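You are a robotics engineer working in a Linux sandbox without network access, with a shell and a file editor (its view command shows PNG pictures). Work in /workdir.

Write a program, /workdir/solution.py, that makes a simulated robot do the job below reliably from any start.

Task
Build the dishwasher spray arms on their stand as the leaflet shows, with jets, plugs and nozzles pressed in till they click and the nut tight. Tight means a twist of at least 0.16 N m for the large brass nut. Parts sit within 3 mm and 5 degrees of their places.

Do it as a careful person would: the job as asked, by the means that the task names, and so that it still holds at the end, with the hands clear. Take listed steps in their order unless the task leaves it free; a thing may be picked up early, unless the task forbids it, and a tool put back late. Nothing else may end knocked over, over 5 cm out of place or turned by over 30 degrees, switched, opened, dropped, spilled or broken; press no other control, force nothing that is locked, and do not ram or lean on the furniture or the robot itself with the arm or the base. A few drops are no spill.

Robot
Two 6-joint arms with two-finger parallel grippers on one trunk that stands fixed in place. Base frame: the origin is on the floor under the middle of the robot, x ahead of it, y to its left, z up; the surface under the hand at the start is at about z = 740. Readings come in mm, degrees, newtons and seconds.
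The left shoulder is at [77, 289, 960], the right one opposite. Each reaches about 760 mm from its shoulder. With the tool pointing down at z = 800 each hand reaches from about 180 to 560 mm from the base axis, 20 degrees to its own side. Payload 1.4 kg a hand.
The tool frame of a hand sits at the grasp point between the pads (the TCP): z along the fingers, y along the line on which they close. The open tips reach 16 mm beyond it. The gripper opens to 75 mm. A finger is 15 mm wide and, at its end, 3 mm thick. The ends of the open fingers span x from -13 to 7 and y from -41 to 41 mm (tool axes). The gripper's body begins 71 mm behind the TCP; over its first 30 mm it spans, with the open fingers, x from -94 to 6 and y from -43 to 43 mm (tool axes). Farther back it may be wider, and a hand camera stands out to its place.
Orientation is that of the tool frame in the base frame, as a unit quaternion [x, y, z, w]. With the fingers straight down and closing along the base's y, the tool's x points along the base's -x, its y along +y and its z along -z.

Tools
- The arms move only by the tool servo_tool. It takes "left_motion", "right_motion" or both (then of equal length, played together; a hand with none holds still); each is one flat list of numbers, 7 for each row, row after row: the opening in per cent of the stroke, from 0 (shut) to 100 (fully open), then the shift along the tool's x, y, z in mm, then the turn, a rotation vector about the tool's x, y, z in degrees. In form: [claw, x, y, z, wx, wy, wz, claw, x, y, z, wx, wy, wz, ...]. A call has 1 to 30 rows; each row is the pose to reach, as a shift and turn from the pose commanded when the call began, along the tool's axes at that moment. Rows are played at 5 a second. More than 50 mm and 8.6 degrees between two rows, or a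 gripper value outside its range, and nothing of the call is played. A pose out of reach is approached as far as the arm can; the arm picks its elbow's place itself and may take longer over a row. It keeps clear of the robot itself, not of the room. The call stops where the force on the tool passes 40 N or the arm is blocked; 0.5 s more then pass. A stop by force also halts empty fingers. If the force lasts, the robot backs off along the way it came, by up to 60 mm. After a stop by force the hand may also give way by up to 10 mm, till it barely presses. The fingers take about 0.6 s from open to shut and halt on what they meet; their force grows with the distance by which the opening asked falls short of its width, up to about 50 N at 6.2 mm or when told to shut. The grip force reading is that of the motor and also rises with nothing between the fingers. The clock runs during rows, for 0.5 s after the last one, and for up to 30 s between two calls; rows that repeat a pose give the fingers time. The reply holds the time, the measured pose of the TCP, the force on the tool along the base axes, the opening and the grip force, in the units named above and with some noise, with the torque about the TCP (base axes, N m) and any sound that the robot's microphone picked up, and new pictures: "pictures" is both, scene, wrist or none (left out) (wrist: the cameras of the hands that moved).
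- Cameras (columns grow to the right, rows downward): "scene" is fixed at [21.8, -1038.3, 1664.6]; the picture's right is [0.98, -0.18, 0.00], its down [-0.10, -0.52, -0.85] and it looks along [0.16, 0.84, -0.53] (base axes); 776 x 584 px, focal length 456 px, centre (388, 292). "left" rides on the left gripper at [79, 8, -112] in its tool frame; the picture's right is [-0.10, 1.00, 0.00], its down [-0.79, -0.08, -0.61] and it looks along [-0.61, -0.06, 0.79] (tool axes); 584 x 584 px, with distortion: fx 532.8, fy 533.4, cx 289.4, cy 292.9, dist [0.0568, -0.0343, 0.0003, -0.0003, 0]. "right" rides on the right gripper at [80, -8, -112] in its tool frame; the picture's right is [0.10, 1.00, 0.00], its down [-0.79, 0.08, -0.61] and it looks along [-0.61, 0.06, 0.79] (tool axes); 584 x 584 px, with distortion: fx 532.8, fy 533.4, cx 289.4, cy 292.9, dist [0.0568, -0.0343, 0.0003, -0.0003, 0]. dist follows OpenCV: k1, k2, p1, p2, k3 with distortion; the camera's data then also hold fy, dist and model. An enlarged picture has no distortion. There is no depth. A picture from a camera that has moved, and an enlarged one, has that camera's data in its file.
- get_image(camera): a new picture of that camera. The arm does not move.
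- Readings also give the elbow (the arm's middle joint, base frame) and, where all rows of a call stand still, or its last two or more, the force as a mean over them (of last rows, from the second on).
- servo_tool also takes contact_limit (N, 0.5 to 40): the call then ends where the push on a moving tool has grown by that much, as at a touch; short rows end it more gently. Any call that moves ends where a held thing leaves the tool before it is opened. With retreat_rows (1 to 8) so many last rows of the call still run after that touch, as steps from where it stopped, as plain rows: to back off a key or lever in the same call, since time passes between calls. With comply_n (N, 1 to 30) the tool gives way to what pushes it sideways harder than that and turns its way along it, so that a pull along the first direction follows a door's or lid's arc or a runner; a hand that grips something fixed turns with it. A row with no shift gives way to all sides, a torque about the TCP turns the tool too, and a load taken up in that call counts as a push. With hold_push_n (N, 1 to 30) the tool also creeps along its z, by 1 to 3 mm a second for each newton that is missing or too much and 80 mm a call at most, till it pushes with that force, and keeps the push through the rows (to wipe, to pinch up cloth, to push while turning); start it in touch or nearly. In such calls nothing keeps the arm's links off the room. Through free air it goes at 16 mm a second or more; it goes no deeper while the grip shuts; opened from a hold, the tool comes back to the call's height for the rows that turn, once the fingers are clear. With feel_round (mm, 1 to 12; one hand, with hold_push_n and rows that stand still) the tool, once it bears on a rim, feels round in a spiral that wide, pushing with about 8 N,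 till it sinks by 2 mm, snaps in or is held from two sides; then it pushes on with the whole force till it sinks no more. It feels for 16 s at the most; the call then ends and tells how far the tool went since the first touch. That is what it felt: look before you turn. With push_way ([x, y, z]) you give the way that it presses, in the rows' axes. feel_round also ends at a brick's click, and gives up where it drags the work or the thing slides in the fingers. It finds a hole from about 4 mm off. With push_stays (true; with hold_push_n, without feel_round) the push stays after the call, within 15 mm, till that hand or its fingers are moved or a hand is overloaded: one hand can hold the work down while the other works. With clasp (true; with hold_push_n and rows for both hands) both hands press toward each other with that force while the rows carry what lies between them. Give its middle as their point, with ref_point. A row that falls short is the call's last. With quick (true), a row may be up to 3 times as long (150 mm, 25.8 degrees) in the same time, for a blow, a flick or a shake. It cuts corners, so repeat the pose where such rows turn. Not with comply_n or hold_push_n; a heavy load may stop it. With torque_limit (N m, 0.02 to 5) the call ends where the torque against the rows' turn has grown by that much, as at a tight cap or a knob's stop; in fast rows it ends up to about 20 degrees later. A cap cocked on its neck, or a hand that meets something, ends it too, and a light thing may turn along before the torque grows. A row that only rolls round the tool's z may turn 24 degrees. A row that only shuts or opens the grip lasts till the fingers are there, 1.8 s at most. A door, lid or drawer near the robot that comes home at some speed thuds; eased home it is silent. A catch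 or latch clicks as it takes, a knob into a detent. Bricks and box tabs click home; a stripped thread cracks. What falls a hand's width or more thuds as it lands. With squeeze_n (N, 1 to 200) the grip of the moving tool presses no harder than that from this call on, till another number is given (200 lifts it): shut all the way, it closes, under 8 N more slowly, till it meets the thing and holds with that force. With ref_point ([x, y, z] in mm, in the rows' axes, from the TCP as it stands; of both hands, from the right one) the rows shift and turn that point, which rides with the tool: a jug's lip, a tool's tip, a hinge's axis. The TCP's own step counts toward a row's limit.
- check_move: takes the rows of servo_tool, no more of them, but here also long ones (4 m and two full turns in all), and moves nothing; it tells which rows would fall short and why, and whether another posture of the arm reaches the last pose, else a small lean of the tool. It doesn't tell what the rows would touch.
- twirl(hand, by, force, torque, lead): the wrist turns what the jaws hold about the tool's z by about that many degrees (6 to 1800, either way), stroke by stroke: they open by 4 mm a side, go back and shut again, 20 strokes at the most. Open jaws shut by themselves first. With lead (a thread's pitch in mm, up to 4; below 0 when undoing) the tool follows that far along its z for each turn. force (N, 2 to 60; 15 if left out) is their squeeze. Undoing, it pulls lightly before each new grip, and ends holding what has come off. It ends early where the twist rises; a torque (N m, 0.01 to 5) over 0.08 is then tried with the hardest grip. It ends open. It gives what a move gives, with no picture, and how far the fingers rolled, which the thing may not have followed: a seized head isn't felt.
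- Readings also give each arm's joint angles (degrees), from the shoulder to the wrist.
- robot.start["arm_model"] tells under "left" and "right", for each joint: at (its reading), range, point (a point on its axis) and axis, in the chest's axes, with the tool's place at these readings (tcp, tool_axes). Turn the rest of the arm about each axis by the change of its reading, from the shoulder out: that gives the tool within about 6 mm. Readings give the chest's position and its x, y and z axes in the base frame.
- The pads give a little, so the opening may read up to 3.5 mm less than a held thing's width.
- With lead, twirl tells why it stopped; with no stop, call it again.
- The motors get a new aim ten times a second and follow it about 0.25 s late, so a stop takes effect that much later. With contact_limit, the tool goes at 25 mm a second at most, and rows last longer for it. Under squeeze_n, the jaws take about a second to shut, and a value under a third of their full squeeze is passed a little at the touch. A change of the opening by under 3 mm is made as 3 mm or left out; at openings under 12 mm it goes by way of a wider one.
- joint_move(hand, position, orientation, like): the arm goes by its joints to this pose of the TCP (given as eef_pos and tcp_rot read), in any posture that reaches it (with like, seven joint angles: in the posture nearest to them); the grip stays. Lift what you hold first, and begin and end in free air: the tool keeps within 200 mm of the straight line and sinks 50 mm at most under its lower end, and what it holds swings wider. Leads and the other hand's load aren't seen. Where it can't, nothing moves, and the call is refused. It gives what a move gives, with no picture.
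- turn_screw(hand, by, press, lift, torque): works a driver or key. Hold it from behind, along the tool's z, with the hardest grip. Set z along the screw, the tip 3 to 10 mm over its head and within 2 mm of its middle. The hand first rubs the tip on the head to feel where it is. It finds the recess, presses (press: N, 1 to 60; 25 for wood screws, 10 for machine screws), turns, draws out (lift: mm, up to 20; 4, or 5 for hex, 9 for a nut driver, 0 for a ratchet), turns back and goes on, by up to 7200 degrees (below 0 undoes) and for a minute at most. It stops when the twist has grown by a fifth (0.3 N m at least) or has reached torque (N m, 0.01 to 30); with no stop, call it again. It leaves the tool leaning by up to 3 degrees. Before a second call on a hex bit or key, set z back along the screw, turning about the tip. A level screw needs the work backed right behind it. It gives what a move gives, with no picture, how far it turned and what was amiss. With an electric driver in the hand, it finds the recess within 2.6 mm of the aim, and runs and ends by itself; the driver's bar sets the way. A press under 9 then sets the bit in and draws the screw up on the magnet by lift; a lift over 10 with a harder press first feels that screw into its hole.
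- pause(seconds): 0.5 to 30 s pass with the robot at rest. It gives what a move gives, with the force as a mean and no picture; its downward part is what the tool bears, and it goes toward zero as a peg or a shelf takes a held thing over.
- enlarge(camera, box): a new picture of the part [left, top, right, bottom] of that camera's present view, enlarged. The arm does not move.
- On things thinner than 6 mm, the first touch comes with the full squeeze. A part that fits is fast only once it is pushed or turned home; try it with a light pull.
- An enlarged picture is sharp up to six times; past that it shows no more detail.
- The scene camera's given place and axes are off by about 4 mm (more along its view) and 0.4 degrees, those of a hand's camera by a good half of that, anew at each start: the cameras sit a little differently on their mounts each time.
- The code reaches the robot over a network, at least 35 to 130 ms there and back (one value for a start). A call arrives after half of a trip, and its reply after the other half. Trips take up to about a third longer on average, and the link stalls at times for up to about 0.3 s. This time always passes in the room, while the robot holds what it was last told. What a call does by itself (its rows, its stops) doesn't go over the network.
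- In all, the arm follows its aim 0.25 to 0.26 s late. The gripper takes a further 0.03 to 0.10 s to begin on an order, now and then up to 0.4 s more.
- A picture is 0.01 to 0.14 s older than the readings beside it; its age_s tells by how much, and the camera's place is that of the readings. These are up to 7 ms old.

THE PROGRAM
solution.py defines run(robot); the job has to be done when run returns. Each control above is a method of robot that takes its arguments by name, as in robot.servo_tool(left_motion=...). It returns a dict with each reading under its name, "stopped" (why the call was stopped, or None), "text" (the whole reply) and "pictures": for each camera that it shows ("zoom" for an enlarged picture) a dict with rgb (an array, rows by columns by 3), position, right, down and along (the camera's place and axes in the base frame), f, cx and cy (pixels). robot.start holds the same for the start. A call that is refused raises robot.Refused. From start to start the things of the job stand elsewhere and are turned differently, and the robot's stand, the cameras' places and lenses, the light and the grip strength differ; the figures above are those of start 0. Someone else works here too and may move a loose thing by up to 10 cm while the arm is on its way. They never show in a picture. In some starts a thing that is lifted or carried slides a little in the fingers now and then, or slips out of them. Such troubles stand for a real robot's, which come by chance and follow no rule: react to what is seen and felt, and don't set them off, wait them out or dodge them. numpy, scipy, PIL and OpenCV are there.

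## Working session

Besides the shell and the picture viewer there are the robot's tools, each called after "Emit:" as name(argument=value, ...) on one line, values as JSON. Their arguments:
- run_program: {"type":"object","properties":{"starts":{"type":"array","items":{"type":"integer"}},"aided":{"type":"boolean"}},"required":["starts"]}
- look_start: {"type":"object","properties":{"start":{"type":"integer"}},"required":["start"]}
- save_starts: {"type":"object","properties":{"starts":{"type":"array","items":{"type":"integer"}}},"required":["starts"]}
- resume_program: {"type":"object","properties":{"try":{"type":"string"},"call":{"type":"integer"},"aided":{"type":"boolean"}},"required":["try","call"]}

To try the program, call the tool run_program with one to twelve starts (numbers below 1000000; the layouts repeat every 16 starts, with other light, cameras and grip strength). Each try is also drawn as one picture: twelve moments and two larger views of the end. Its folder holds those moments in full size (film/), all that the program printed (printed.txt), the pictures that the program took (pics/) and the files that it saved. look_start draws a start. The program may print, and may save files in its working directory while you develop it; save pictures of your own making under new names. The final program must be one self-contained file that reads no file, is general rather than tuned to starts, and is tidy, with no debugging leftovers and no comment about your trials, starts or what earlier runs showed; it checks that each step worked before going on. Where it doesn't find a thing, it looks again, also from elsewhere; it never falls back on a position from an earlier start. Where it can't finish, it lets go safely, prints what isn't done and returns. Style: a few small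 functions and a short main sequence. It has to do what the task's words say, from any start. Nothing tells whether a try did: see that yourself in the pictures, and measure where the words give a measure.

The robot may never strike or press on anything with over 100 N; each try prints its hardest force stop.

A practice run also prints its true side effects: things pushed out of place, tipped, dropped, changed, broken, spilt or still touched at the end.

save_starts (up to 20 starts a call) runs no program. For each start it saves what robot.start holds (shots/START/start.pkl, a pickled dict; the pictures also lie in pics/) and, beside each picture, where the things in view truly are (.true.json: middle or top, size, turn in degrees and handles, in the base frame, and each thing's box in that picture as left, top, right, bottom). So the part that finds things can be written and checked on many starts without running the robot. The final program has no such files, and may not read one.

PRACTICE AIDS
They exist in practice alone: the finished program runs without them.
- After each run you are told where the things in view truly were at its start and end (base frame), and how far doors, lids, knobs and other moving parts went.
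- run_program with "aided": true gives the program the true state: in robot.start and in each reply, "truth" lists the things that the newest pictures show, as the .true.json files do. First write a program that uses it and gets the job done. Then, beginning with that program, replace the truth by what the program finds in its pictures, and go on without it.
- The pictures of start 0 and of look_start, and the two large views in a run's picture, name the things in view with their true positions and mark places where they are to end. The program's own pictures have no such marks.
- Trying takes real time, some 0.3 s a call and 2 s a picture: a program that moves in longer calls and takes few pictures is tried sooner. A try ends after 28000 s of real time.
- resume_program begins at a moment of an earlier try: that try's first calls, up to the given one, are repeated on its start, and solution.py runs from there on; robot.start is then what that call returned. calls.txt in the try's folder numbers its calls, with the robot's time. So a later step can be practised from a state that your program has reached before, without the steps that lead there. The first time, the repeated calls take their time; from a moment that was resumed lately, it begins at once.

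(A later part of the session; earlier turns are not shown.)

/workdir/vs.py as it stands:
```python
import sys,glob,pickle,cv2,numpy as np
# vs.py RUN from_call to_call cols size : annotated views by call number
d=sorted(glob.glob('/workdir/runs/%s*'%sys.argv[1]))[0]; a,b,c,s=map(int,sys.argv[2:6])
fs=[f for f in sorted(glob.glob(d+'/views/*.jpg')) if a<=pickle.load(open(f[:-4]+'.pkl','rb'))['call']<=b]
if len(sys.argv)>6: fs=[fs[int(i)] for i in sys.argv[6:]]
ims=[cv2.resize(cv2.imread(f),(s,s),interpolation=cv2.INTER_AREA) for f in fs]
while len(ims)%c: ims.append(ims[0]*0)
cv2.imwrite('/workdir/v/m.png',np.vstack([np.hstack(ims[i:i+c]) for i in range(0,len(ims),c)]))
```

Emit:
run_program(starts=[80,81,82,83,84,85,86,87,88,89,90,91], aided=true)

```text
start 80: the program ran to its end; ended at 2385 s after 1143 calls; force stops 0; side effects: sa base is still touched; sa nut is still touched; picture: runs/044_start80/film.png
truly, at the start (base frame, mm): spray arm stand middle [532.0, -80.0, 812.0], turned 69.0 degrees; white bearing ring middle [462.0, -483.0, 745.0], turned -6.0 degrees; steel wash arm middle [388.0, -60.0, 765.0], turned -90.0 degrees; orange spacer middle [407.0, -417.0, 763.0], turned 139.0 degrees; green rinse arm middle [325.0, -60.0, 762.0], turned -90.0 degrees; white bearing ring middle [596.0, -492.0, 745.0], turned -46.0 degrees; blue wash jet middle [468.0, 311.0, 756.0], turned -156.0 degrees; blue wash jet middle [502.0, 267.0, 756.0], turned -151.0 degrees; blue wash jet middle [401.0, 307.0, 756.0], turned -170.0 degrees; blue wash jet middle [368.0, 296.0, 748.0], turned -42.0 degrees; red end plug middle [433.0, 153.0, 758.0], turned -26.0 degrees; red end plug middle [332.0, 195.0, 750.0], turned 69.0 degrees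; yellow rinse nozzle middle [335.0, -339.0, 747.0], turned 101.0 degrees; yellow rinse nozzle middle [359.0, -438.0, 747.0], turned 58.0 degrees; yellow rinse nozzle middle [463.0, -312.0, 755.0], turned 164.0 degrees; large brass nut middle [471.0, -257.0, 755.0], turned 147.0 degrees
truly, at the end (base frame, mm): spray arm stand middle [532.0, -80.0, 812.0], turned 69.0 degrees; steel wash arm middle [533.0, -79.0, 801.0], turned 116.0 degrees; orange spacer middle [533.0, -80.0, 827.0], turned 96.0 degrees; green rinse arm middle [533.0, -79.0, 850.0], turned -64.0 degrees; white bearing ring middle [532.0, -80.0, 863.0], turned -6.0 degrees; blue wash jet middle [514.0, -42.0, 809.0], turned -7.0 degrees; blue wash jet middle [486.0, 16.0, 810.0], turned 43.0 degrees; blue wash jet middle [566.0, -146.0, 810.0], turned 117.0 degrees; blue wash jet middle [552.0, -117.0, 809.0], turned 12.0 degrees; blue wash jet middle [580.0, -174.0, 810.0], turned -166.0 degrees; red end plug middle [593.0, -201.0, 809.0], turned 74.0 degrees; red end plug middle [473.0, 43.0, 809.0], turned -105.0 degrees; yellow rinse nozzle middle [506.0, -25.0, 856.0], turned -154.0 degrees; yellow rinse nozzle middle [586.0, -187.0, 856.0], turned 28.0 degrees; yellow rinse nozzle middle [559.0, -133.0, 856.0], turned -150.0 degrees; yellow rinse nozzle middle [480.0, 28.0, 856.0], turned -49.0 degrees
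Trouble: the green rinse arm is not where it was.
Trouble: the green rinse arm is not where it was.
Trouble: the green rinse arm is not where it was.
Trouble: the green rinse arm is not where it was.
Trouble: the nut does not get tight.

start 81: the program ran to its end; ended at 1764 s after 938 calls; force stops 0; side effects: none; picture: runs/044_start81/film.png
truly, at the start (base frame, mm): spray arm stand middle [594.0, 60.0, 812.0], turned -97.0 degrees; white bearing ring middle [518.0, -261.0, 753.0], turned -9.0 degrees; steel wash arm middle [443.0, -1.0, 765.0], turned -97.0 degrees; orange spacer middle [459.0, -322.0, 763.0], turned 72.0 degrees; green rinse arm middle [381.0, 7.0, 762.0], turned -97.0 degrees; white bearing ring middle [378.0, -243.0, 745.0], turned 173.0 degrees; blue wash jet middle [612.0, 371.0, 756.0], turned -157.0 degrees; blue wash jet middle [648.0, 173.0, 748.0], turned 134.0 degrees; blue wash jet middle [409.0, 291.0, 748.0], turned 121.0 degrees; blue wash jet middle [452.0, 356.0, 756.0], turned -33.0 degrees; blue wash jet middle [416.0, 231.0, 748.0], turned -90.0 degrees; red end plug middle [663.0, 267.0, 750.0], turned -77.0 degrees; yellow rinse nozzle middle [412.0, -419.0, 747.0], turned 120.0 degrees; yellow rinse nozzle middle [647.0, -288.0, 747.0], turned 55.0 degrees; yellow rinse nozzle middle [513.0, -355.0, 755.0], turned -167.0 degrees; yellow rinse nozzle middle [472.0, -442.0, 747.0], turned -75.0 degrees
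truly, at the end (base frame, mm): spray arm stand middle [594.0, 60.0, 812.0], turned -97.0 degrees; white bearing ring middle [594.0, 61.0, 863.0], turned -5.0 degrees; steel wash arm middle [595.0, 60.0, 801.0], turned -51.0 degrees; orange spacer middle [594.0, 61.0, 827.0], turned 156.0 degrees; green rinse arm middle [595.0, 61.0, 850.0], turned -53.0 degrees; white bearing ring middle [594.0, 60.0, 785.0], turned -156.0 degrees; blue wash jet middle [621.0, 28.0, 809.0], turned -170.0 degrees; blue wash jet middle [548.0, 118.0, 810.0], turned -118.0 degrees; blue wash jet middle [568.0, 93.0, 809.0], turned -9.0 degrees; blue wash jet middle [642.0, 3.0, 809.0], turned 131.0 degrees; blue wash jet middle [528.0, 142.0, 809.0], turned -132.0 degrees; blue wash jet middle [662.0, -22.0, 809.0], turned 177.0 degrees; red end plug middle [681.0, -45.0, 809.0], turned 130.0 degrees; yellow rinse nozzle middle [559.0, 109.0, 856.0], turned -36.0 degrees; yellow rinse nozzle middle [666.0, -35.0, 856.0], turned -173.0 degrees; yellow rinse nozzle middle [631.0, 13.0, 856.0], turned -4.0 degrees
Trouble: the green rinse arm is not where it was.

start 82: the program ran to its end; ended at 1948 s after 1006 calls; force stops 0; side effects: none; picture: runs/044_start82/film.png
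truly, at the start (base frame, mm): spray arm stand middle [590.0, -3.0, 812.0], turned -66.0 degrees; white bearing ring middle [524.0, -176.0, 753.0], turned -70.0 degrees; steel wash arm middle [443.0, 25.0, 765.0], turned -92.0 degrees; orange spacer middle [520.0, -244.0, 763.0], turned -179.0 degrees; green rinse arm middle [354.0, 37.0, 756.0], turned 87.0 degrees; white bearing ring middle [366.0, -206.0, 745.0], turned -31.0 degrees; blue wash jet middle [520.0, 380.0, 756.0], turned 21.0 degrees; blue wash jet middle [545.0, 425.0, 756.0], turned -7.0 degrees; blue wash jet middle [457.0, 245.0, 756.0], turned -38.0 degrees; blue wash jet middle [379.0, 316.0, 748.0], turned -125.0 degrees; blue wash jet middle [445.0, 389.0, 756.0], turned -23.0 degrees; red end plug middle [614.0, 265.0, 750.0], turned -73.0 degrees; red end plug middle [405.0, 382.0, 758.0], turned -2.0 degrees; yellow rinse nozzle middle [404.0, -318.0, 747.0], turned 25.0 degrees; large brass nut middle [371.0, -269.0, 747.0], turned -83.0 degrees; arm rest board middle [413.0, 27.0, 747.0], turned -92.0 degrees
truly, at the end (base frame, mm): spray arm stand middle [579.0, -5.0, 812.0], turned -71.0 degrees; white bearing ring middle [579.0, -6.0, 863.0], turned -120.0 degrees; steel wash arm middle [580.0, -5.0, 801.0], turned 121.0 degrees; orange spacer middle [579.0, -5.0, 827.0], turned -133.0 degrees; green rinse arm middle [580.0, -5.0, 850.0], turned 121.0 degrees; blue wash jet middle [559.0, 31.0, 809.0], turned -11.0 degrees; blue wash jet middle [634.0, -97.0, 810.0], turned 47.0 degrees; blue wash jet middle [618.0, -69.0, 810.0], turned 42.0 degrees; blue wash jet middle [542.0, 58.0, 810.0], turned -158.0 degrees; blue wash jet middle [526.0, 86.0, 809.0], turned -135.0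 degrees; blue wash jet middle [602.0, -42.0, 809.0], turned -76.0 degrees; red end plug middle [511.0, 111.0, 809.0], turned 122.0 degrees; red end plug middle [650.0, -122.0, 809.0], turned -131.0 degrees; yellow rinse nozzle middle [642.0, -108.0, 856.0], turned 30.0 degrees; yellow rinse nozzle middle [518.0, 98.0, 856.0], turned -158.0 degrees; yellow rinse nozzle middle [549.0, 46.0, 856.0], turned -28.0 degrees
truly, parts that move: brown carton left bottom flap turns from 90 (shut) to 0 (open) degrees: 0 at the start, 0 to 0 on the way, 0 at the end
Trouble: the spindle is not where it was.
Trouble: the white ring does not go on the spindle.
Trouble: the brass nut is not where it was.

start 83: the program ran to its end; ended at 1935 s after 1136 calls; force stops 0; side effects: none; picture: runs/044_start83/film.png
truly, at the start (base frame, mm): spray arm stand middle [590.0, 118.0, 812.0], turned -79.0 degrees; white bearing ring middle [518.0, -59.0, 753.0], turned 151.0 degrees; steel wash arm middle [448.0, 128.0, 765.0], turned -93.0 degrees; orange spacer middle [451.0, -286.0, 753.0], turned 12.0 degrees; green rinse arm middle [385.0, 131.0, 762.0], turned -93.0 degrees; white bearing ring middle [372.0, -110.0, 745.0], turned -27.0 degrees; blue wash jet middle [501.0, 514.0, 756.0], turned 135.0 degrees; blue wash jet middle [416.0, 486.0, 748.0], turned 75.0 degrees; blue wash jet middle [567.0, 562.0, 748.0], turned -7.0 degrees; blue wash jet middle [513.0, 342.0, 756.0], turned 111.0 degrees; blue wash jet middle [494.0, 381.0, 756.0], turned 135.0 degrees; blue wash jet middle [392.0, 411.0, 748.0], turned -72.0 degrees; red end plug middle [460.0, 455.0, 761.0], turned -90.0 degrees; red end plug middle [565.0, 344.0, 759.0], turned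 170.0 degrees; yellow rinse nozzle middle [372.0, -201.0, 747.0], turned -109.0 degrees; yellow rinse nozzle middle [384.0, -168.0, 747.0], turned -132.0 degrees
truly, at the end (base frame, mm): spray arm stand middle [590.0, 118.0, 812.0], turned -79.0 degrees; white bearing ring middle [591.0, 118.0, 863.0], turned 134.0 degrees; steel wash arm middle [591.0, 118.0, 801.0], turned -44.0 degrees; orange spacer middle [591.0, 118.0, 827.0], turned 132.0 degrees; green rinse arm middle [590.0, 118.0, 850.0], turned 134.0 degrees; white bearing ring middle [591.0, 118.0, 785.0], turned -26.0 degrees; blue wash jet middle [621.0, 88.0, 809.0], turned -149.0 degrees; blue wash jet middle [644.0, 66.0, 809.0], turned -163.0 degrees; blue wash jet middle [515.0, 192.0, 810.0], turned 76.0 degrees; blue wash jet middle [561.0, 147.0, 809.0], turned -136.0 degrees; blue wash jet middle [538.0, 169.0, 810.0], turned -107.0 degrees; blue wash jet middle [667.0, 43.0, 809.0], turned 2.0 degrees; red end plug middle [688.0, 22.0, 809.0], turned -12.0 degrees; red end plug middle [494.0, 213.0, 809.0], turned -16.0 degrees; yellow rinse nozzle middle [673.0, 31.0, 857.0], turned -147.0 degrees; yellow rinse nozzle middle [632.0, 74.0, 857.0], turned 53.0 degrees
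Trouble: the green rinse arm is not where it was.
Trouble: the left arm cannot reach that far.
Trouble: the green rinse arm is not where it was.
Trouble: the nut is not on the spindle.
Trouble: the nut is not on the spindle.
Trouble: the nut is not on the spindle.
Trouble: the nut is not on the spindle.
Trouble: the nut is not on the spindle.
Trouble: the nut is not on the spindle.
Trouble: the nut is not on the spindle.
Trouble: the nut is not on the spindle.

start 84: the program ran to its end; ended at 1676 s after 855 calls; force stops 0; side effects: none; picture: runs/044_start84/film.png
truly, at the start (base frame, mm): spray arm stand middle [526.0, -27.0, 812.0], turned 171.0 degrees; white bearing ring middle [397.0, -292.0, 753.0], turned 12.0 degrees; steel wash arm middle [386.0, -49.0, 765.0], turned -94.0 degrees; orange spacer middle [320.0, -266.0, 755.0], turned -1.0 degrees; green rinse arm middle [322.0, -67.0, 762.0], turned -98.0 degrees; white bearing ring middle [511.0, -441.0, 752.0], turned -8.0 degrees; blue wash jet middle [492.0, 207.0, 756.0], turned 162.0 degrees; blue wash jet middle [382.0, 301.0, 756.0], turned -147.0 degrees; blue wash jet middle [555.0, 323.0, 756.0], turned -145.0 degrees; blue wash jet middle [423.0, 306.0, 756.0], turned -141.0 degrees; blue wash jet middle [633.0, 282.0, 748.0], turned 45.0 degrees; blue wash jet middle [540.0, 147.0, 756.0], turned -115.0 degrees; red end plug middle [356.0, 144.0, 750.0], turned 84.0 degrees; red end plug middle [393.0, 172.0, 758.0], turned 176.0 degrees; yellow rinse nozzle middle [475.0, -397.0, 755.0], turned 121.0 degrees; yellow rinse nozzle middle [438.0, -352.0, 755.0], turned 73.0 degrees
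truly, at the end (base frame, mm): spray arm stand middle [526.0, -27.0, 812.0], turned 171.0 degrees; white bearing ring middle [525.0, -27.0, 863.0], turned -44.0 degrees; steel wash arm middle [526.0, -27.0, 801.0], turned -53.0 degrees; orange spacer middle [526.0, -26.0, 827.0], turned -44.0 degrees; green rinse arm middle [526.0, -27.0, 850.0], turned 127.0 degrees; white bearing ring middle [526.0, -27.0, 785.0], turned 142.0 degrees; blue wash jet middle [501.0, 7.0, 809.0], turned -88.0 degrees; blue wash jet middle [571.0, -86.0, 809.0], turned -174.0 degrees; blue wash jet middle [590.0, -111.0, 809.0], turned -175.0 degrees; blue wash jet middle [463.0, 58.0, 809.0], turned -109.0 degrees; blue wash jet middle [552.0, -60.0, 809.0], turned 49.0 degrees; blue wash jet middle [482.0, 33.0, 809.0], turned -128.0 degrees; red end plug middle [445.0, 82.0, 809.0], turned 138.0 degrees; red end plug middle [608.0, -135.0, 809.0], turned -73.0 degrees; yellow rinse nozzle middle [598.0, -123.0, 856.0], turned -144.0 degrees; yellow rinse nozzle middle [562.0, -75.0, 856.0], turned -53.0 degrees
Trouble: the green rinse arm is not where it was.

start 85: the program ran to its end; ended at 1874 s after 1007 calls; force stops 0; side effects: none; picture: runs/044_start85/film.png
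truly, at the start (base frame, mm): spray arm stand middle [490.0, 1.0, 812.0], turned -71.0 degrees; white bearing ring middle [340.0, -219.0, 753.0], turned 126.0 degrees; steel wash arm middle [338.0, -12.0, 765.0], turned -88.0 degrees; orange spacer middle [502.0, -427.0, 755.0], turned -15.0 degrees; green rinse arm middle [275.0, -14.0, 762.0], turned -88.0 degrees; white bearing ring middle [524.0, -331.0, 753.0], turned 110.0 degrees; blue wash jet middle [295.0, 339.0, 748.0], turned 81.0 degrees; blue wash jet middle [497.0, 365.0, 756.0], turned -54.0 degrees; blue wash jet middle [453.0, 241.0, 756.0], turned 169.0 degrees; blue wash jet middle [347.0, 232.0, 756.0], turned -92.0 degrees; blue wash jet middle [345.0, 416.0, 748.0], turned 85.0 degrees; blue wash jet middle [379.0, 371.0, 756.0], turned 38.0 degrees; red end plug middle [426.0, 428.0, 750.0], turned 131.0 degrees; yellow rinse nozzle middle [362.0, -293.0, 755.0], turned 51.0 degrees; yellow rinse nozzle middle [281.0, -283.0, 747.0], turned 86.0 degrees; yellow rinse nozzle middle [398.0, -331.0, 755.0], turned -63.0 degrees
truly, at the end (base frame, mm): spray arm stand middle [490.0, 1.0, 812.0], turned -71.0 degrees; white bearing ring middle [490.0, 1.0, 785.0], turned 135.0 degrees; steel wash arm middle [490.0, 1.0, 801.0], turned -60.0 degrees; orange spacer middle [490.0, 2.0, 827.0], turned 77.0 degrees; green rinse arm middle [490.0, 2.0, 850.0], turned -58.0 degrees; white bearing ring middle [490.0, 1.0, 863.0], turned 179.0 degrees; blue wash jet middle [543.0, -91.0, 809.0], turned -133.0 degrees; blue wash jet middle [454.0, 65.0, 810.0], turned -135.0 degrees; blue wash jet middle [470.0, 38.0, 809.0], turned -114.0 degrees; blue wash jet middle [511.0, -35.0, 809.0],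 turned -123.0 degrees; blue wash jet middle [438.0, 93.0, 809.0], turned 1.0 degrees; blue wash jet middle [527.0, -63.0, 809.0], turned 31.0 degrees; red end plug middle [558.0, -117.0, 809.0], turned -64.0 degrees; red end plug middle [423.0, 119.0, 809.0], turned 149.0 degrees; yellow rinse nozzle middle [459.0, 53.0, 856.0], turned -159.0 degrees; yellow rinse nozzle middle [553.0, -101.0, 857.0], turned 163.0 degrees
Trouble: the yellow nozzle is not where it was.

start 86: the program ran to its end; ended at 1704 s after 895 calls; force stops 0; side effects: none; picture: runs/044_start86/film.png
truly, at the start (base frame, mm): spray arm stand middle [456.0, 159.0, 812.0], turned -91.0 degrees; white bearing ring middle [277.0, -279.0, 745.0], turned 45.0 degrees; steel wash arm middle [338.0, 140.0, 765.0], turned -90.0 degrees; orange spacer middle [268.0, -64.0, 755.0], turned 169.0 degrees; green rinse arm middle [275.0, 140.0, 762.0], turned -90.0 degrees; white bearing ring middle [364.0, -132.0, 753.0], turned -76.0 degrees; blue wash jet middle [358.0, 347.0, 756.0], turned -1.0 degrees; blue wash jet middle [376.0, 454.0, 756.0], turned 9.0 degrees; blue wash jet middle [409.0, 342.0, 756.0], turned -10.0 degrees; blue wash jet middle [521.0, 417.0, 750.0], turned 14.0 degrees; red end plug middle [491.0, 518.0, 758.0], turned -20.0 degrees; red end plug middle [510.0, 375.0, 758.0], turned -52.0 degrees; yellow rinse nozzle middle [537.0, -231.0, 747.0], turned 117.0 degrees; yellow rinse nozzle middle [537.0, -179.0, 747.0], turned -165.0 degrees; yellow rinse nozzle middle [538.0, -142.0, 747.0], turned 20.0 degrees; yellow rinse nozzle middle [414.0, -284.0, 747.0], turned -176.0 degrees
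truly, at the end (base frame, mm): spray arm stand middle [456.0, 159.0, 812.0], turned -91.0 degrees; white bearing ring middle [455.0, 159.0, 863.0], turned 77.0 degrees; steel wash arm middle [456.0, 160.0, 801.0], turned -57.0 degrees; orange spacer middle [456.0, 160.0, 827.0], turned -179.0 degrees; green rinse arm middle [457.0, 159.0, 850.0], turned -58.0 degrees; white bearing ring middle [456.0, 159.0, 785.0], turned -112.0 degrees; blue wash jet middle [433.0, 195.0, 809.0], turned -133.0 degrees; blue wash jet middle [514.0, 71.0, 810.0], turned -176.0 degrees; blue wash jet middle [398.0, 249.0, 810.0], turned -117.0 degrees; blue wash jet middle [415.0, 222.0, 809.0], turned -122.0 degrees; blue wash jet middle [479.0, 125.0, 809.0], turned 90.0 degrees; blue wash jet middle [496.0, 98.0, 809.0], turned -86.0 degrees; red end plug middle [381.0, 274.0, 809.0], turned -78.0 degrees; red end plug middle [530.0, 46.0, 809.0], turned -105.0 degrees; yellow rinse nozzle middle [425.0, 210.0, 857.0], turned -56.0 degrees; yellow rinse nozzle middle [488.0, 108.0, 856.0], turned -36.0 degrees
Trouble: the green rinse arm is not where it was.
Trouble: the green rinse arm is not where it was.

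start 87: the program ran to its end; ended at 1754 s after 944 calls; force stops 0; side effects: none; picture: runs/044_start87/film.png
truly, at the start (base frame, mm): spray arm stand middle [484.0, -54.0, 812.0], turned -163.0 degrees; white bearing ring middle [495.0, -423.0, 745.0], turned 110.0 degrees; steel wash arm middle [338.0, -10.0, 765.0], turned -90.0 degrees; orange spacer middle [268.0, -318.0, 755.0], turned -150.0 degrees; green rinse arm middle [275.0, -10.0, 762.0], turned -90.0 degrees; white bearing ring middle [367.0, -217.0, 753.0], turned 29.0 degrees; blue wash jet middle [297.0, 287.0, 750.0], turned 179.0 degrees; blue wash jet middle [384.0, 201.0, 756.0], turned 168.0 degrees; blue wash jet middle [584.0, 408.0, 748.0], turned -163.0 degrees; blue wash jet middle [439.0, 194.0, 756.0], turned -175.0 degrees; blue wash jet middle [440.0, 336.0, 756.0], turned -13.0 degrees; blue wash jet middle [378.0, 331.0, 756.0], turned 162.0 degrees; red end plug middle [334.0, 211.0, 758.0], turned -162.0 degrees; red end plug middle [548.0, 239.0, 750.0], turned -26.0 degrees; yellow rinse nozzle middle [288.0, -242.0, 747.0], turned -120.0 degrees; yellow rinse nozzle middle [392.0, -451.0, 747.0], turned 144.0 degrees
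truly, at the end (base frame, mm): spray arm stand middle [484.0, -54.0, 812.0], turned -163.0 degrees; steel wash arm middle [485.0, -54.0, 801.0], turned -66.0 degrees; orange spacer middle [484.0, -53.0, 827.0], turned 164.0 degrees; green rinse arm middle [485.0, -54.0, 850.0], turned 114.0 degrees; white bearing ring middle [484.0, -54.0, 863.0], turned 30.0 degrees; blue wash jet middle [442.0, 43.0, 809.0], turned -160.0 degrees; blue wash jet middle [502.0, -92.0, 809.0], turned 127.0 degrees; blue wash jet middle [455.0, 14.0, 810.0], turned -88.0 degrees; blue wash jet middle [468.0, -15.0, 809.0], turned 62.0 degrees; blue wash jet middle [514.0, -121.0, 809.0], turned -171.0 degrees; red end plug middle [539.0, -178.0, 809.0], turned -70.0 degrees; red end plug middle [430.0, 71.0, 809.0], turned -70.0 degrees; yellow rinse nozzle middle [461.0, 1.0, 856.0], turned -66.0 degrees; yellow rinse nozzle middle [509.0, -109.0, 856.0], turned -158.0 degrees; yellow rinse nozzle middle [437.0, 56.0, 856.0], turned -162.0 degrees; large brass nut middle [484.0, -54.0, 875.0], turned -169.0 degrees

start 88: the program ran to its end; ended at 1978 s after 1075 calls; force stops 0; side effects: none; picture: runs/044_start88/film.png
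truly, at the start (base frame, mm): spray arm stand middle [657.0, 105.0, 812.0], turned 7.0 degrees; white bearing ring middle [414.0, -171.0, 745.0], turned 74.0 degrees; steel wash arm middle [486.0, 49.0, 765.0], turned -95.0 degrees; orange spacer middle [431.0, -284.0, 755.0], turned -159.0 degrees; green rinse arm middle [424.0, 55.0, 762.0], turned -95.0 degrees; white bearing ring middle [592.0, -305.0, 753.0], turned -103.0 degrees; blue wash jet middle [459.0, 375.0, 748.0], turned -121.0 degrees; blue wash jet middle [450.0, 310.0, 750.0], turned -162.0 degrees; blue wash jet middle [683.0, 379.0, 748.0], turned -7.0 degrees; blue wash jet middle [544.0, 296.0, 756.0], turned -91.0 degrees; red end plug middle [479.0, 261.0, 758.0], turned -36.0 degrees; red end plug middle [577.0, 257.0, 758.0], turned 90.0 degrees; yellow rinse nozzle middle [527.0, -371.0, 747.0], turned -146.0 degrees; yellow rinse nozzle middle [481.0, -367.0, 747.0], turned -136.0 degrees; yellow rinse nozzle middle [437.0, -233.0, 747.0], turned -43.0 degrees; large brass nut middle [511.0, -265.0, 755.0], turned -169.0 degrees
truly, at the end (base frame, mm): spray arm stand middle [622.0, 101.0, 812.0], turned -3.0 degrees; white bearing ring middle [622.0, 102.0, 785.0], turned 92.0 degrees; steel wash arm middle [623.0, 101.0, 801.0], turned -44.0 degrees; orange spacer middle [622.0, 102.0, 827.0], turned -165.0 degrees; green rinse arm middle [622.0, 102.0, 850.0], turned -43.0 degrees; white bearing ring middle [621.0, 101.0, 863.0], turned 20.0 degrees; blue wash jet middle [592.0, 130.0, 809.0], turned 144.0 degrees; blue wash jet middle [676.0, 50.0, 809.0], turned 167.0 degrees; blue wash jet middle [699.0, 28.0, 809.0], turned -163.0 degrees; blue wash jet middle [653.0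, 72.0, 810.0], turned 75.0 degrees; blue wash jet middle [569.0, 153.0, 809.0], turned 46.0 degrees; red end plug middle [721.0, 7.0, 809.0], turned 78.0 degrees; red end plug middle [525.0, 196.0, 809.0], turned 75.0 degrees; yellow rinse nozzle middle [666.0, 61.0, 856.0], turned -129.0 degrees; yellow rinse nozzle middle [578.0, 143.0, 857.0], turned 18.0 degrees; yellow rinse nozzle middle [534.0, 183.0, 856.0], turned 5.0 degrees
truly, parts that move: brown carton left bottom flap turns from 90 (shut) to 0 (open) degrees: 0 at the start, 0 to 0 on the way, 0 at the end

start 89: the program ran to its end; ended at 2023 s after 1078 calls; force stops 0; side effects: none; picture: runs/044_start89/film.png
truly, at the start (base frame, mm): spray arm stand middle [527.0, -66.0, 812.0], turned -86.0 degrees; white bearing ring middle [428.0, -466.0, 749.0], turned -16.0 degrees; steel wash arm middle [386.0, -63.0, 765.0], turned -85.0 degrees; orange spacer middle [502.0, -481.0, 755.0], turned -64.0 degrees; green rinse arm middle [313.0, -26.0, 762.0], turned -87.0 degrees; white bearing ring middle [324.0, -316.0, 745.0], turned -153.0 degrees; blue wash jet middle [440.0, 284.0, 756.0], turned -114.0 degrees; blue wash jet middle [527.0, 213.0, 756.0], turned -31.0 degrees; blue wash jet middle [511.0, 161.0, 756.0], turned -9.0 degrees; blue wash jet middle [480.0, 326.0, 756.0], turned -86.0 degrees; blue wash jet middle [481.0, 142.0, 756.0], turned -1.0 degrees; red end plug middle [571.0, 303.0, 758.0], turned -11.0 degrees; red end plug middle [385.0, 206.0, 750.0], turned -144.0 degrees; yellow rinse nozzle middle [433.0, -339.0, 755.0], turned -14.0 degrees; yellow rinse nozzle middle [500.0, -437.0, 755.0], turned 112.0 degrees; yellow rinse nozzle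 middle [467.0, -394.0, 755.0], turned 126.0 degrees
truly, at the end (base frame, mm): spray arm stand middle [527.0, -66.0, 812.0], turned -86.0 degrees; steel wash arm middle [528.0, -66.0, 801.0], turned -62.0 degrees; orange spacer middle [527.0, -66.0, 827.0], turned 23.0 degrees; green rinse arm middle [528.0, -66.0, 850.0], turned -63.0 degrees; white bearing ring middle [527.0, -67.0, 863.0], turned 151.0 degrees; blue wash jet middle [548.0, -103.0, 809.0], turned 40.0 degrees; blue wash jet middle [578.0, -160.0, 809.0], turned 160.0 degrees; blue wash jet middle [563.0, -132.0, 809.0], turned 25.0 degrees; blue wash jet middle [493.0, -1.0, 809.0], turned -150.0 degrees; blue wash jet middle [478.0, 27.0, 809.0], turned -108.0 degrees; blue wash jet middle [508.0, -29.0, 809.0], turned -57.0 degrees; red end plug middle [593.0, -186.0, 809.0], turned 75.0 degrees; red end plug middle [463.0, 53.0, 809.0], turned -128.0 degrees; yellow rinse nozzle middle [473.0, 41.0, 856.0], turned 29.0 degrees; yellow rinse nozzle middle [583.0, -173.0, 856.0], turned -125.0 degrees; yellow rinse nozzle middle [500.0, -13.0, 856.0], turned 7.0 degrees
Trouble: the red plug is not where it was.
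Trouble: the fingers do not get round the red plug.
Trouble: the green rinse arm is not where it was.
Trouble: the green rinse arm is not where it was.
Trouble: the green rinse arm is not where it was.
Trouble: the green rinse arm is not where it was.

start 90: the program ran to its end; ended at 1719 s after 1025 calls; force stops 0; side effects: none; picture: runs/044_start90/film.png
truly, at the start (base frame, mm): spray arm stand middle [531.0, 53.0, 812.0], turned -77.0 degrees; white bearing ring middle [517.0, -326.0, 745.0], turned 110.0 degrees; steel wash arm middle [386.0, 82.0, 765.0], turned -84.0 degrees; orange spacer middle [327.0, -223.0, 755.0], turned -102.0 degrees; green rinse arm middle [324.0, 75.0, 762.0], turned -84.0 degrees; white bearing ring middle [357.0, -323.0, 745.0], turned -37.0 degrees; blue wash jet middle [411.0, 459.0, 756.0], turned 174.0 degrees; blue wash jet middle [511.0, 452.0, 756.0], turned -127.0 degrees; blue wash jet middle [476.0, 329.0, 756.0], turned -149.0 degrees; red end plug middle [427.0, 378.0, 758.0], turned 85.0 degrees; red end plug middle [392.0, 299.0, 758.0], turned -133.0 degrees; yellow rinse nozzle middle [403.0, -136.0, 755.0], turned -69.0 degrees; yellow rinse nozzle middle [383.0, -196.0, 755.0], turned -89.0 degrees; yellow rinse nozzle middle [581.0, -290.0, 747.0], turned 56.0 degrees; yellow rinse nozzle middle [471.0, -144.0, 755.0], turned -125.0 degrees; large brass nut middle [623.0, -123.0, 747.0], turned 54.0 degrees
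truly, at the end (base frame, mm): spray arm stand middle [531.0, 53.0, 812.0], turned -77.0 degrees; white bearing ring middle [532.0, 54.0, 863.0], turned 89.0 degrees; steel wash arm middle [532.0, 53.0, 801.0], turned -57.0 degrees; orange spacer middle [531.0, 54.0, 827.0], turned -68.0 degrees; green rinse arm middle [531.0, 53.0, 850.0], turned -56.0 degrees; white bearing ring middle [531.0, 53.0, 785.0], turned 77.0 degrees; blue wash jet middle [572.0, -9.0, 809.0], turned 36.0 degrees; blue wash jet middle [554.0, 18.0, 809.0], turned -103.0 degrees; blue wash jet middle [509.0, 89.0, 809.0], turned -134.0 degrees; blue wash jet middle [474.0, 142.0, 809.0], turned -165.0 degrees; blue wash jet middle [589.0, -36.0, 810.0], turned -146.0 degrees; blue wash jet middle [492.0, 116.0, 809.0], turned -132.0 degrees; red end plug middle [458.0, 168.0, 809.0], turned 31.0 degrees; red end plug middle [605.0, -61.0, 809.0], turned -49.0 degrees; yellow rinse nozzle middle [464.0, 153.0, 856.0], turned 22.0 degrees; yellow rinse nozzle middle [598.0, -47.0, 856.0], turned 111.0 degrees
Trouble: the fingers do not get round the blue jet.
Trouble: the blue jet is not held properly.
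Trouble: a yellow nozzle does not click in.
Trouble: the nut is not on the spindle.
Trouble: the nut is not on the spindle.
Trouble: the nut is not on the spindle.
Trouble: the nut is not on the spindle.
Trouble: the nut is not on the spindle.
Trouble: the nut is not on the spindle.
Trouble: the nut is not on the spindle.
Trouble: the nut is not on the spindle.

start 91: the program ran to its end; ended at 2906 s after 1478 calls; force stops 0; side effects: sa jet3 on the floor; picture: runs/044_start91/film.png
truly, at the start (base frame, mm): spray arm stand middle [474.0, -70.0, 812.0], turned -97.0 degrees; white bearing ring middle [268.0, -350.0, 745.0], turned -128.0 degrees; steel wash arm middle [338.0, -60.0, 765.0], turned -90.0 degrees; orange spacer middle [431.0, -347.0, 763.0], turned -111.0 degrees; green rinse arm middle [254.0, -31.0, 759.0], turned -95.0 degrees; white bearing ring middle [269.0, -458.0, 745.0], turned -169.0 degrees; blue wash jet middle [504.0, 195.0, 756.0], turned -158.0 degrees; blue wash jet middle [439.0, 283.0, 756.0], turned -160.0 degrees; blue wash jet middle [259.0, 265.0, 748.0], turned 41.0 degrees; red end plug middle [500.0, 306.0, 758.0], turned 96.0 degrees; red end plug middle [555.0, 161.0, 750.0], turned -133.0 degrees; yellow rinse nozzle middle [511.0, -408.0, 755.0], turned 41.0 degrees; yellow rinse nozzle middle [429.0, -499.0, 747.0], turned 34.0 degrees; yellow rinse nozzle middle [467.0, -470.0, 747.0], turned 28.0 degrees; yellow rinse nozzle middle [428.0, -479.0, 747.0], turned 93.0 degrees; large brass nut middle [514.0, -306.0, 755.0], turned 60.0 degrees
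truly, at the end (base frame, mm): spray arm stand middle [474.0, -70.0, 812.0], turned -97.0 degrees; steel wash arm middle [475.0, -70.0, 801.0], turned -169.0 degrees; orange spacer middle [431.0, -347.0, 763.0], turned -111.0 degrees; white bearing ring middle [269.0, -458.0, 745.0], turned -169.0 degrees; blue wash jet middle [370.0, -89.0, 808.0], turned 70.0 degrees; red end plug middle [538.0, 290.0, 751.0], turned 90.0 degrees; red end plug middle [555.0, 161.0, 750.0], turned -133.0 degrees; yellow rinse nozzle middle [511.0, -408.0, 755.0], turned 41.0 degrees; yellow rinse nozzle middle [429.0, -499.0, 747.0], turned 34.0 degrees; yellow rinse nozzle middle [467.0, -470.0, 747.0], turned 28.0 degrees; yellow rinse nozzle middle [428.0, -479.0, 747.0], turned 93.0 degrees; large brass nut middle [514.0, -306.0, 755.0], turned 60.0 degrees; wash jet board middle [411.0, 211.0, 750.0], turned -91.0 degrees; spray arm leaflet middle [692.0, 7.0, 873.0], turned -88.0 degrees; rinse nozzle board middle [423.0, -347.0, 750.0], turned -89.0 degrees; arm rest board middle [308.0, -60.0, 747.0], turned -90.0 degrees
Trouble: the blue jet is not where it was.
Trouble: the left arm was stopped in row 3 (left hand): the held thing left the tool; the commanded pose is now the measured one.
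Trouble: the blue jet is not where it was.
Trouble: the blue jet is not where it was.
Trouble: the blue jet is not where it was.
Trouble: no blue jet was found.
Trouble: no blue jet was found.
Trouble: no blue jet was found.
Trouble: no blue jet was found.
Trouble: no blue jet was found.
Trouble: no blue jet was found.
Trouble: no blue jet was found.
Trouble: no blue jet was found.
Trouble: no blue jet was found.
Trouble: no blue jet was found.
```

```bash
cd /workdir; for s in 80 83 90; do echo == $s; grep -E " (nut|stroke|STOP|TROUBLE|=====|spindle|TEXT)" runs/044_start$s/notes.txt | sed -n '/===== 21/,$p' | cut -c1-130 | head -${N:-24}; done
```

```text
== 80
[903 3310s] ===== 21 the nut cpu 473
[903 3311s] direct brass nut [ 471.09 -257.49  755.57] 0.25 right
[905 3318s] refit brass nut [ 470.6  -255.23  757.17] [-0.5   2.26  1.6 ] [0.14 0.02 0.15] 0.81
[916 3331s] load brass nut [ 3.44  0.05 12.96] [0.53 0.05 1.35] [ 0.8  -0.04  0.04] 0.77 1 30.2
[918 3340s] load brass nut [ 3.5   0.03 12.86] [ 0.06 -0.02 -0.1 ] [ 0.32 -0.11  0.3 ] 0.75 1 30.2
[918 3340s] spindle [534.15 -76.84 738.13] [ 0.31  2.58 -1.5 ] 0.77 load [  4.99 -32.77 158.8 ] [0.75 0.3 ]
[920 3344s] load brass nut [ 3.35  0.08 13.08] [-0.14  0.05  0.23] [ 0.18 -0.02  0.45] 0.76 1 30.2
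[920 3344s] spindle [534.44 -77.11 737.95] [ 0.6   2.31 -1.68] 0.74 load [ -2.92  -0.84 156.78] [0.6  0.11]
[926 3351s] load brass nut [ 3.34  0.07 13.1 ] [-0.01 -0.01  0.02] [ 0.25 -0.03  0.33] 0.77 1 30.2
[926 3351s] spindle [535.11 -77.03 737.91] [ 1.27  2.39 -1.72] 0.76 load [ -0.5   -0.59 155.43] [-0.1   0.59]
[933 3362s] load brass nut [ 3.28  0.14 13.17] [-0.06  0.06  0.07] [-0.4  -0.36  0.74] 0.79 1 30.0
[933 3362s] nut down [ -1.86  -0.69 144.63]
[935 3366s] ===== 22 tightening the nut cpu 480
[935 3366s] stroke right 35.0 150
[937 3370s] nut [533.04 -78.02 882.76] 8.53 0.82 0.62 []
[940 3376s] nut [535.7  -78.54 883.14] 8.69 0.73 0.77 []
[943 3396s] stroke 0 8.69 29.1 [-0.09, 0.24, 0.09] snap
[947 3421s] stroke 1 8.18 29.1 [-0.11, 0.24, 0.13] snap
[951 3446s] stroke 2 7.68 29.1 [-0.14, 0.2, 0.14] snap
[954 3456s] nut [535.31 -78.78 881.61] 7.29 0.74 0.78 []
[956 3474s] stroke 3 7.29 29.1 [-0.07, 0.17, 0.12] snap
[960 3499s] stroke 4 6.79 29.1 [-0.14, 0.2, 0.12] snap
[964 3521s] stroke 5 6.29 29.1 [-0.1, 0.21, 0.08] snap
[967 3530s] nut [535.68 -78.59 880.25] 5.8 0.75 0.78 []
== 83
[1076 3261s] ===== 21 the nut cpu 345
[1076 3262s] direct brass nut [ 506.5  -190.37  755.54] 1.22 left
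[1078 3267s] refit brass nut [ 508.23 -191.78  755.91] [ 1.73 -1.42  0.36] [ 0.15  0.55 -0.83] 0.7
[1086 3278s] load brass nut [ 1.02 -0.2  11.35] [-0.73 -0.2  -0.23] [ 0.02 -0.54 -0.23] 0.65 1 30.7
[1088 3285s] load brass nut [ 0.41 -0.34 12.26] [-0.6  -0.13  0.91] [-0.04 -0.07  0.07] 0.62 1 30.7
[1088 3285s] spindle [591.03 117.08 739.9 ] [-3.16  0.97 -0.05] 0.62 load [ -9.57 -27.15 150.76] [ 1.14 -0.56]
[1091 3291s] load brass nut [ 0.42 -0.36 12.25] [ 0.   -0.02 -0.01] [ 0.01  0.1  -0.05] 0.65 1 30.7
[1091 3291s] spindle [591.61 118.56 739.99] [-2.58  2.45  0.03] 0.62 load [ -8.75 -10.56 149.75] [2.41 0.56]
[1097 3305s] load brass nut [ 0.35 -0.37 12.37] [-0.07 -0.01  0.13] [ 0.05 -0.04 -0.08] 0.63 1 30.7
[1097 3305s] spindle [593.15 121.31 740.01] [-1.04  5.21  0.06] 0.66 load [ -9.13 -10.72 149.82] [ 1.3  -2.14]
[1104 3325s] load brass nut [ 0.4  -0.36 12.29] [ 0.05  0.01 -0.08] [-0.06 -0.    0.01] 0.63 1 30.7
[1104 3325s] nut down [-10.54 -10.92 147.35]
[1105 3329s] TEXT heard: thud
[1106 3330s] ===== 22 tightening the nut cpu 348
[1106 3330s] stroke left 40.0 115
[1108 3333s] nut [590.92 118.65 886.04] 11.23 0.16 0.72 []
[1108 3333s] TROUBLE the nut is not on the spindle 
[1110 3342s] stroke left 40.0 115
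[1112 3347s] nut [596.63 115.36 885.08] 10.2 0.17 0.14 []
[1112 3347s] TROUBLE the nut is not on the spindle 
[1114 3357s] stroke left 35.0 105
[1116 3363s] nut [595.23 116.97 886.4 ] 8.96 0.15 0.09 []
[1116 3364s] TROUBLE the nut is not on the spindle 
[1118 3372s] stroke left 40.0 115
== 90
[965 2786s] ===== 21 the nut cpu 250
[965 2787s] direct brass nut [ 621.26 -120.78  747.7 ] 0.81 right
[967 2792s] refit brass nut [ 622.48 -122.03  745.64] [ 1.22 -1.25 -2.06] [-0.18 -0.28 -2.37] 0.72
[974 2800s] load brass nut [ 2.11  0.15 11.5 ] [-0.24  0.15 -0.04] [-0.39 -0.25  0.24] 0.71 1 29.0
[976 2808s] load brass nut [ 2.07  0.08 11.61] [-0.04 -0.07  0.11] [ 0.08  0.17 -0.16] 0.7 1 29.0
[976 2808s] spindle [531.34  52.47 740.43] [-3.64 -2.12  0.15] 0.81 load [-20.4   20.14 151.45] [0.99 1.26]
[979 2813s] load brass nut [ 2.08  0.11 11.58] [ 0.01  0.02 -0.03] [-0.01 -0.03  0.03] 0.69 1 29.0
[979 2813s] spindle [532.72  51.39 741.1 ] [-2.25 -3.2   0.83] 0.85 load [-13.13   3.45 150.13] [2.46 0.67]
[985 2825s] load brass nut [ 2.08  0.12 11.59] [0.   0.01 0.  ] [0.02 0.04 0.12] 0.71 1 29.0
[985 2825s] spindle [534.87  48.93 741.4 ] [-0.1  -5.66  1.12] 0.84 load [-13.21   3.82 149.01] [0.31 3.25]
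[992 2842s] load brass nut [ 2.06  0.17 11.62] [-0.02  0.05  0.03] [-0.02  0.    0.04] 0.7 1 29.0
[992 2842s] nut down [-15.24   3.12 146.63]
[994 2846s] ===== 22 tightening the nut cpu 254
[994 2846s] stroke left 35.0 125
[997 2853s] nut [531.77  58.67 885.63] 8.84 0.14 0.7 []
[997 2854s] TROUBLE the nut is not on the spindle 
[999 2864s] stroke left 35.0 125
[1001 2871s] nut [532.31  56.73 884.25] 7.79 0.12 0.55 []
[1001 2871s] TROUBLE the nut is not on the spindle 
[1003 2880s] stroke left 35.0 125
[1005 2886s] nut [535.45  54.21 882.54] 6.28 0.12 0.7 []
[1005 2886s] TROUBLE the nut is not on the spindle 
[1007 2900s] stroke left 35.0 125
[1009 2907s] nut [537.23  53.05 882.96] 7.95 0.14 0.52 []
```

```bash
cd /workdir; python vs.py 044_start83 1086 1108 6 300; cp v/m.png v/m1.png; python vs.py 044_start90 974 997 6 300; python -c "
import cv2,numpy as np
a=cv2.imread('v/m1.png');b=cv2.imread('v/m.png');cv2.imwrite('v/m.png',np.vstack([a,b]))"; grep -E " (nut|stroke|STOP|TROUBLE|FAILED)" runs/044_start80/notes.txt | tail -32 | cut -c1-130; for s in 81 82 84 85 86 87 88 89; do echo $s; sed -n '/===== 21/,/===== 22/p' runs/044_start$s/notes.txt | grep -E " (spindle|nut down)" | sed -E 's/spindle .* load//' | tr '\n' ' ' | tr -s ' '; echo; done
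```

```text
[1070 3981s] stroke 27 1.01 0.0 [0.04, 0.01, 0.11] snap
[1074 3992s] STOP stopped in row 5 (right hand): the torque grew by the amount asked; the commanded pose is now the measured one
[1074 3992s] stroke 28 0.51 29.3 [0.05, 0.08, -0.1] snap
[1078 4009s] stroke 29 0.0 0.0 [0.09, 0.04, 0.11] snap
[1081 4018s] nut [535.19 -78.28 875.66] 0.88 0.79 0.78 []
[1084 4027s] STOP stopped in row 5 (right hand): the held thing left the tool; the commanded pose is now the measured one
[1084 4027s] stroke 30 0.88 0.0 [0.01, 0.01, -0.02] snap
[1088 4039s] STOP stopped in row 4 (right hand): the torque grew by the amount asked; the commanded pose is now the measured one
[1088 4039s] stroke 31 0.37 29.3 [0.07, 0.07, -0.1] snap
[1090 4042s] nut [534.85 -80.35 874.79] 1.15 0.79 0.75 []
[1093 4049s] STOP stopped in row 4 (right hand): the torque grew by the amount asked; the commanded pose is now the measured one
[1093 4049s] stroke 32 -0.13 29.1 [-0.01, -0.08, 0.12] snap
[1095 4051s] nut [534.1  -79.36 874.72] 1.19 0.78 0.74 []
[1097 4054s] nut [534.66 -78.56 874.8 ] 0.92 0.81 0.78 []
[1100 4060s] STOP stopped in row 4 (right hand): the torque grew by the amount asked; the commanded pose is now the measured one
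[1100 4060s] stroke 33 0.92 29.0 [0.04, -0.08, 0.13] snap
[1102 4063s] nut [534.08 -79.23 874.36] 1.02 0.8 0.73 []
[1105 4070s] STOP stopped in row 4 (right hand): the torque grew by the amount asked; the commanded pose is now the measured one
[1105 4070s] stroke 34 0.42 24.2 [0.02, 0.0, -0.03] snap
[1107 4073s] nut [533.81 -79.05 874.21] 1.24 0.78 0.65 []
[1108 4074s] TROUBLE the nut does not get tight 
[1113 4084s] stroke right 35.0 150
[1115 4089s] nut [533.2  -78.36 875.14] 0.84 0.83 0.69 []
[1118 4094s] nut [535.12 -78.91 875.66] 0.97 0.78 0.77 []
[1121 4101s] STOP stopped in row 4 (right hand): the torque grew by the amount asked; the commanded pose is now the measured one
[1121 4101s] stroke 0 0.97 29.3 [0.05, 0.1, -0.08] snap
[1125 4119s] stroke 1 0.47 0.0 [0.07, 0.04, 0.07] snap
[1129 4141s] stroke 2 -0.03 0.0 [0.11, -0.08, 0.1] snap
[1132 4150s] nut [533.57 -78.84 874.76] 0.87 0.82 0.81 []
[1135 4162s] stroke 3 0.87 0.0 [0.14, -0.17, 0.12] snap
[1139 4183s] stroke 4 0.37 0.0 [0.05, 0.07, 0.04] snap
[1142 4201s] FAILED llow
81
[760 2320s] [ 9.13 -30.1 151.41] [-3.01 -1.73] [763 2327s] [ -2.55 -2.82 152.66] [0.84 0.38] [769 2338s] [ 1.16 0.25 155.58] [-0.05 -0.38] [776 2350s] nut down [ -0.74 -0.46 144.29] 
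82
[832 2611s] [ -1.03 -30.44 157.97] [0.61 0.32] [835 2616s] [ -1.23 -1.34 155.32] [0.55 0.09] [841 2624s] [ 2.23 0.84 156.01] [-0.34 0.24] [846 2633s] nut down [ -0.9 -0.3 145.49] 
84
[732 2280s] [ 15.32 -25.05 155.38] [0.69 0.49] [735 2288s] [ -0.86 -2.26 152.45] [1.01 0.43] [739 2294s] [ 1.01 -0.11 154.24] [ 0.55 -0.44] [741 2299s] nut down [ -0.04 0.23 142.79] 
85
[894 2797s] [ 12.66 -27.71 155.27] [0.87 0.63] [897 2802s] [ -1.12 -1.96 155.98] [0.77 0.39] [903 2809s] [ 0.83 0.21 154.15] [ 0.65 -0.27] [905 2813s] nut down [ 0.16 0.14 144.41] 
86
[782 2533s] [ -1.31 32.03 156.48] [ 0.79 -0.37] [785 2540s] [ -2.61 1.74 154.28] [ 0.99 -0.24] [788 2545s] [ 0.23 -0.07 155.73] [0.02 0.51] [795 2557s] nut down [ -1.6 0.58 144.64] 
87
[824 2538s] [-19.42 24.53 155.92] [0.9 0.74] [827 2545s] [ -3.17 0.45 157.1 ] [0.5 0.54] [831 2551s] [ 0.54 1.28 156.2 ] [-0.49 0.96] [833 2557s] nut down [ 0.4 0.01 150.58] [835 2564s] [ -0.05 -0.94 152.67] [0.78 0.36] [841 2572s] [ 0.96 0.87 154.64] [ 0.44 -0.45] [844 2579s] nut down [ -0.43 -0.52 144.15] 
88
[878 2649s] [-14.83 -24.6 154.71] [ 1.4 -0.41] [881 2655s] [ -0.63 0.07 161.78] [ 0.85 -0.21] [887 2664s] [ -1.17 0.74 152.52] [ 1.45 -1.1 ] [894 2676s] nut down [ -1.99 0.59 151.46] [896 2683s] [ -0.51 -0.49 153.12] [ 0.93 -0.4 ] [902 2691s] [ 1.31 0.48 154.95] [ 0.11 -0.81] [909 2700s] nut down [ -0.54 0.1 143.71] 
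89
[944 3077s] [-14.36 19.66 154.72] [0.05 0.86] [947 3082s] [ -1.79 -1.36 157.46] [0.6 0.24] [953 3088s] [ -0.69 -1. 153.26] [0.64 0.57] [958 3095s] nut down [ -0.39 -0.13 144.67] 
```

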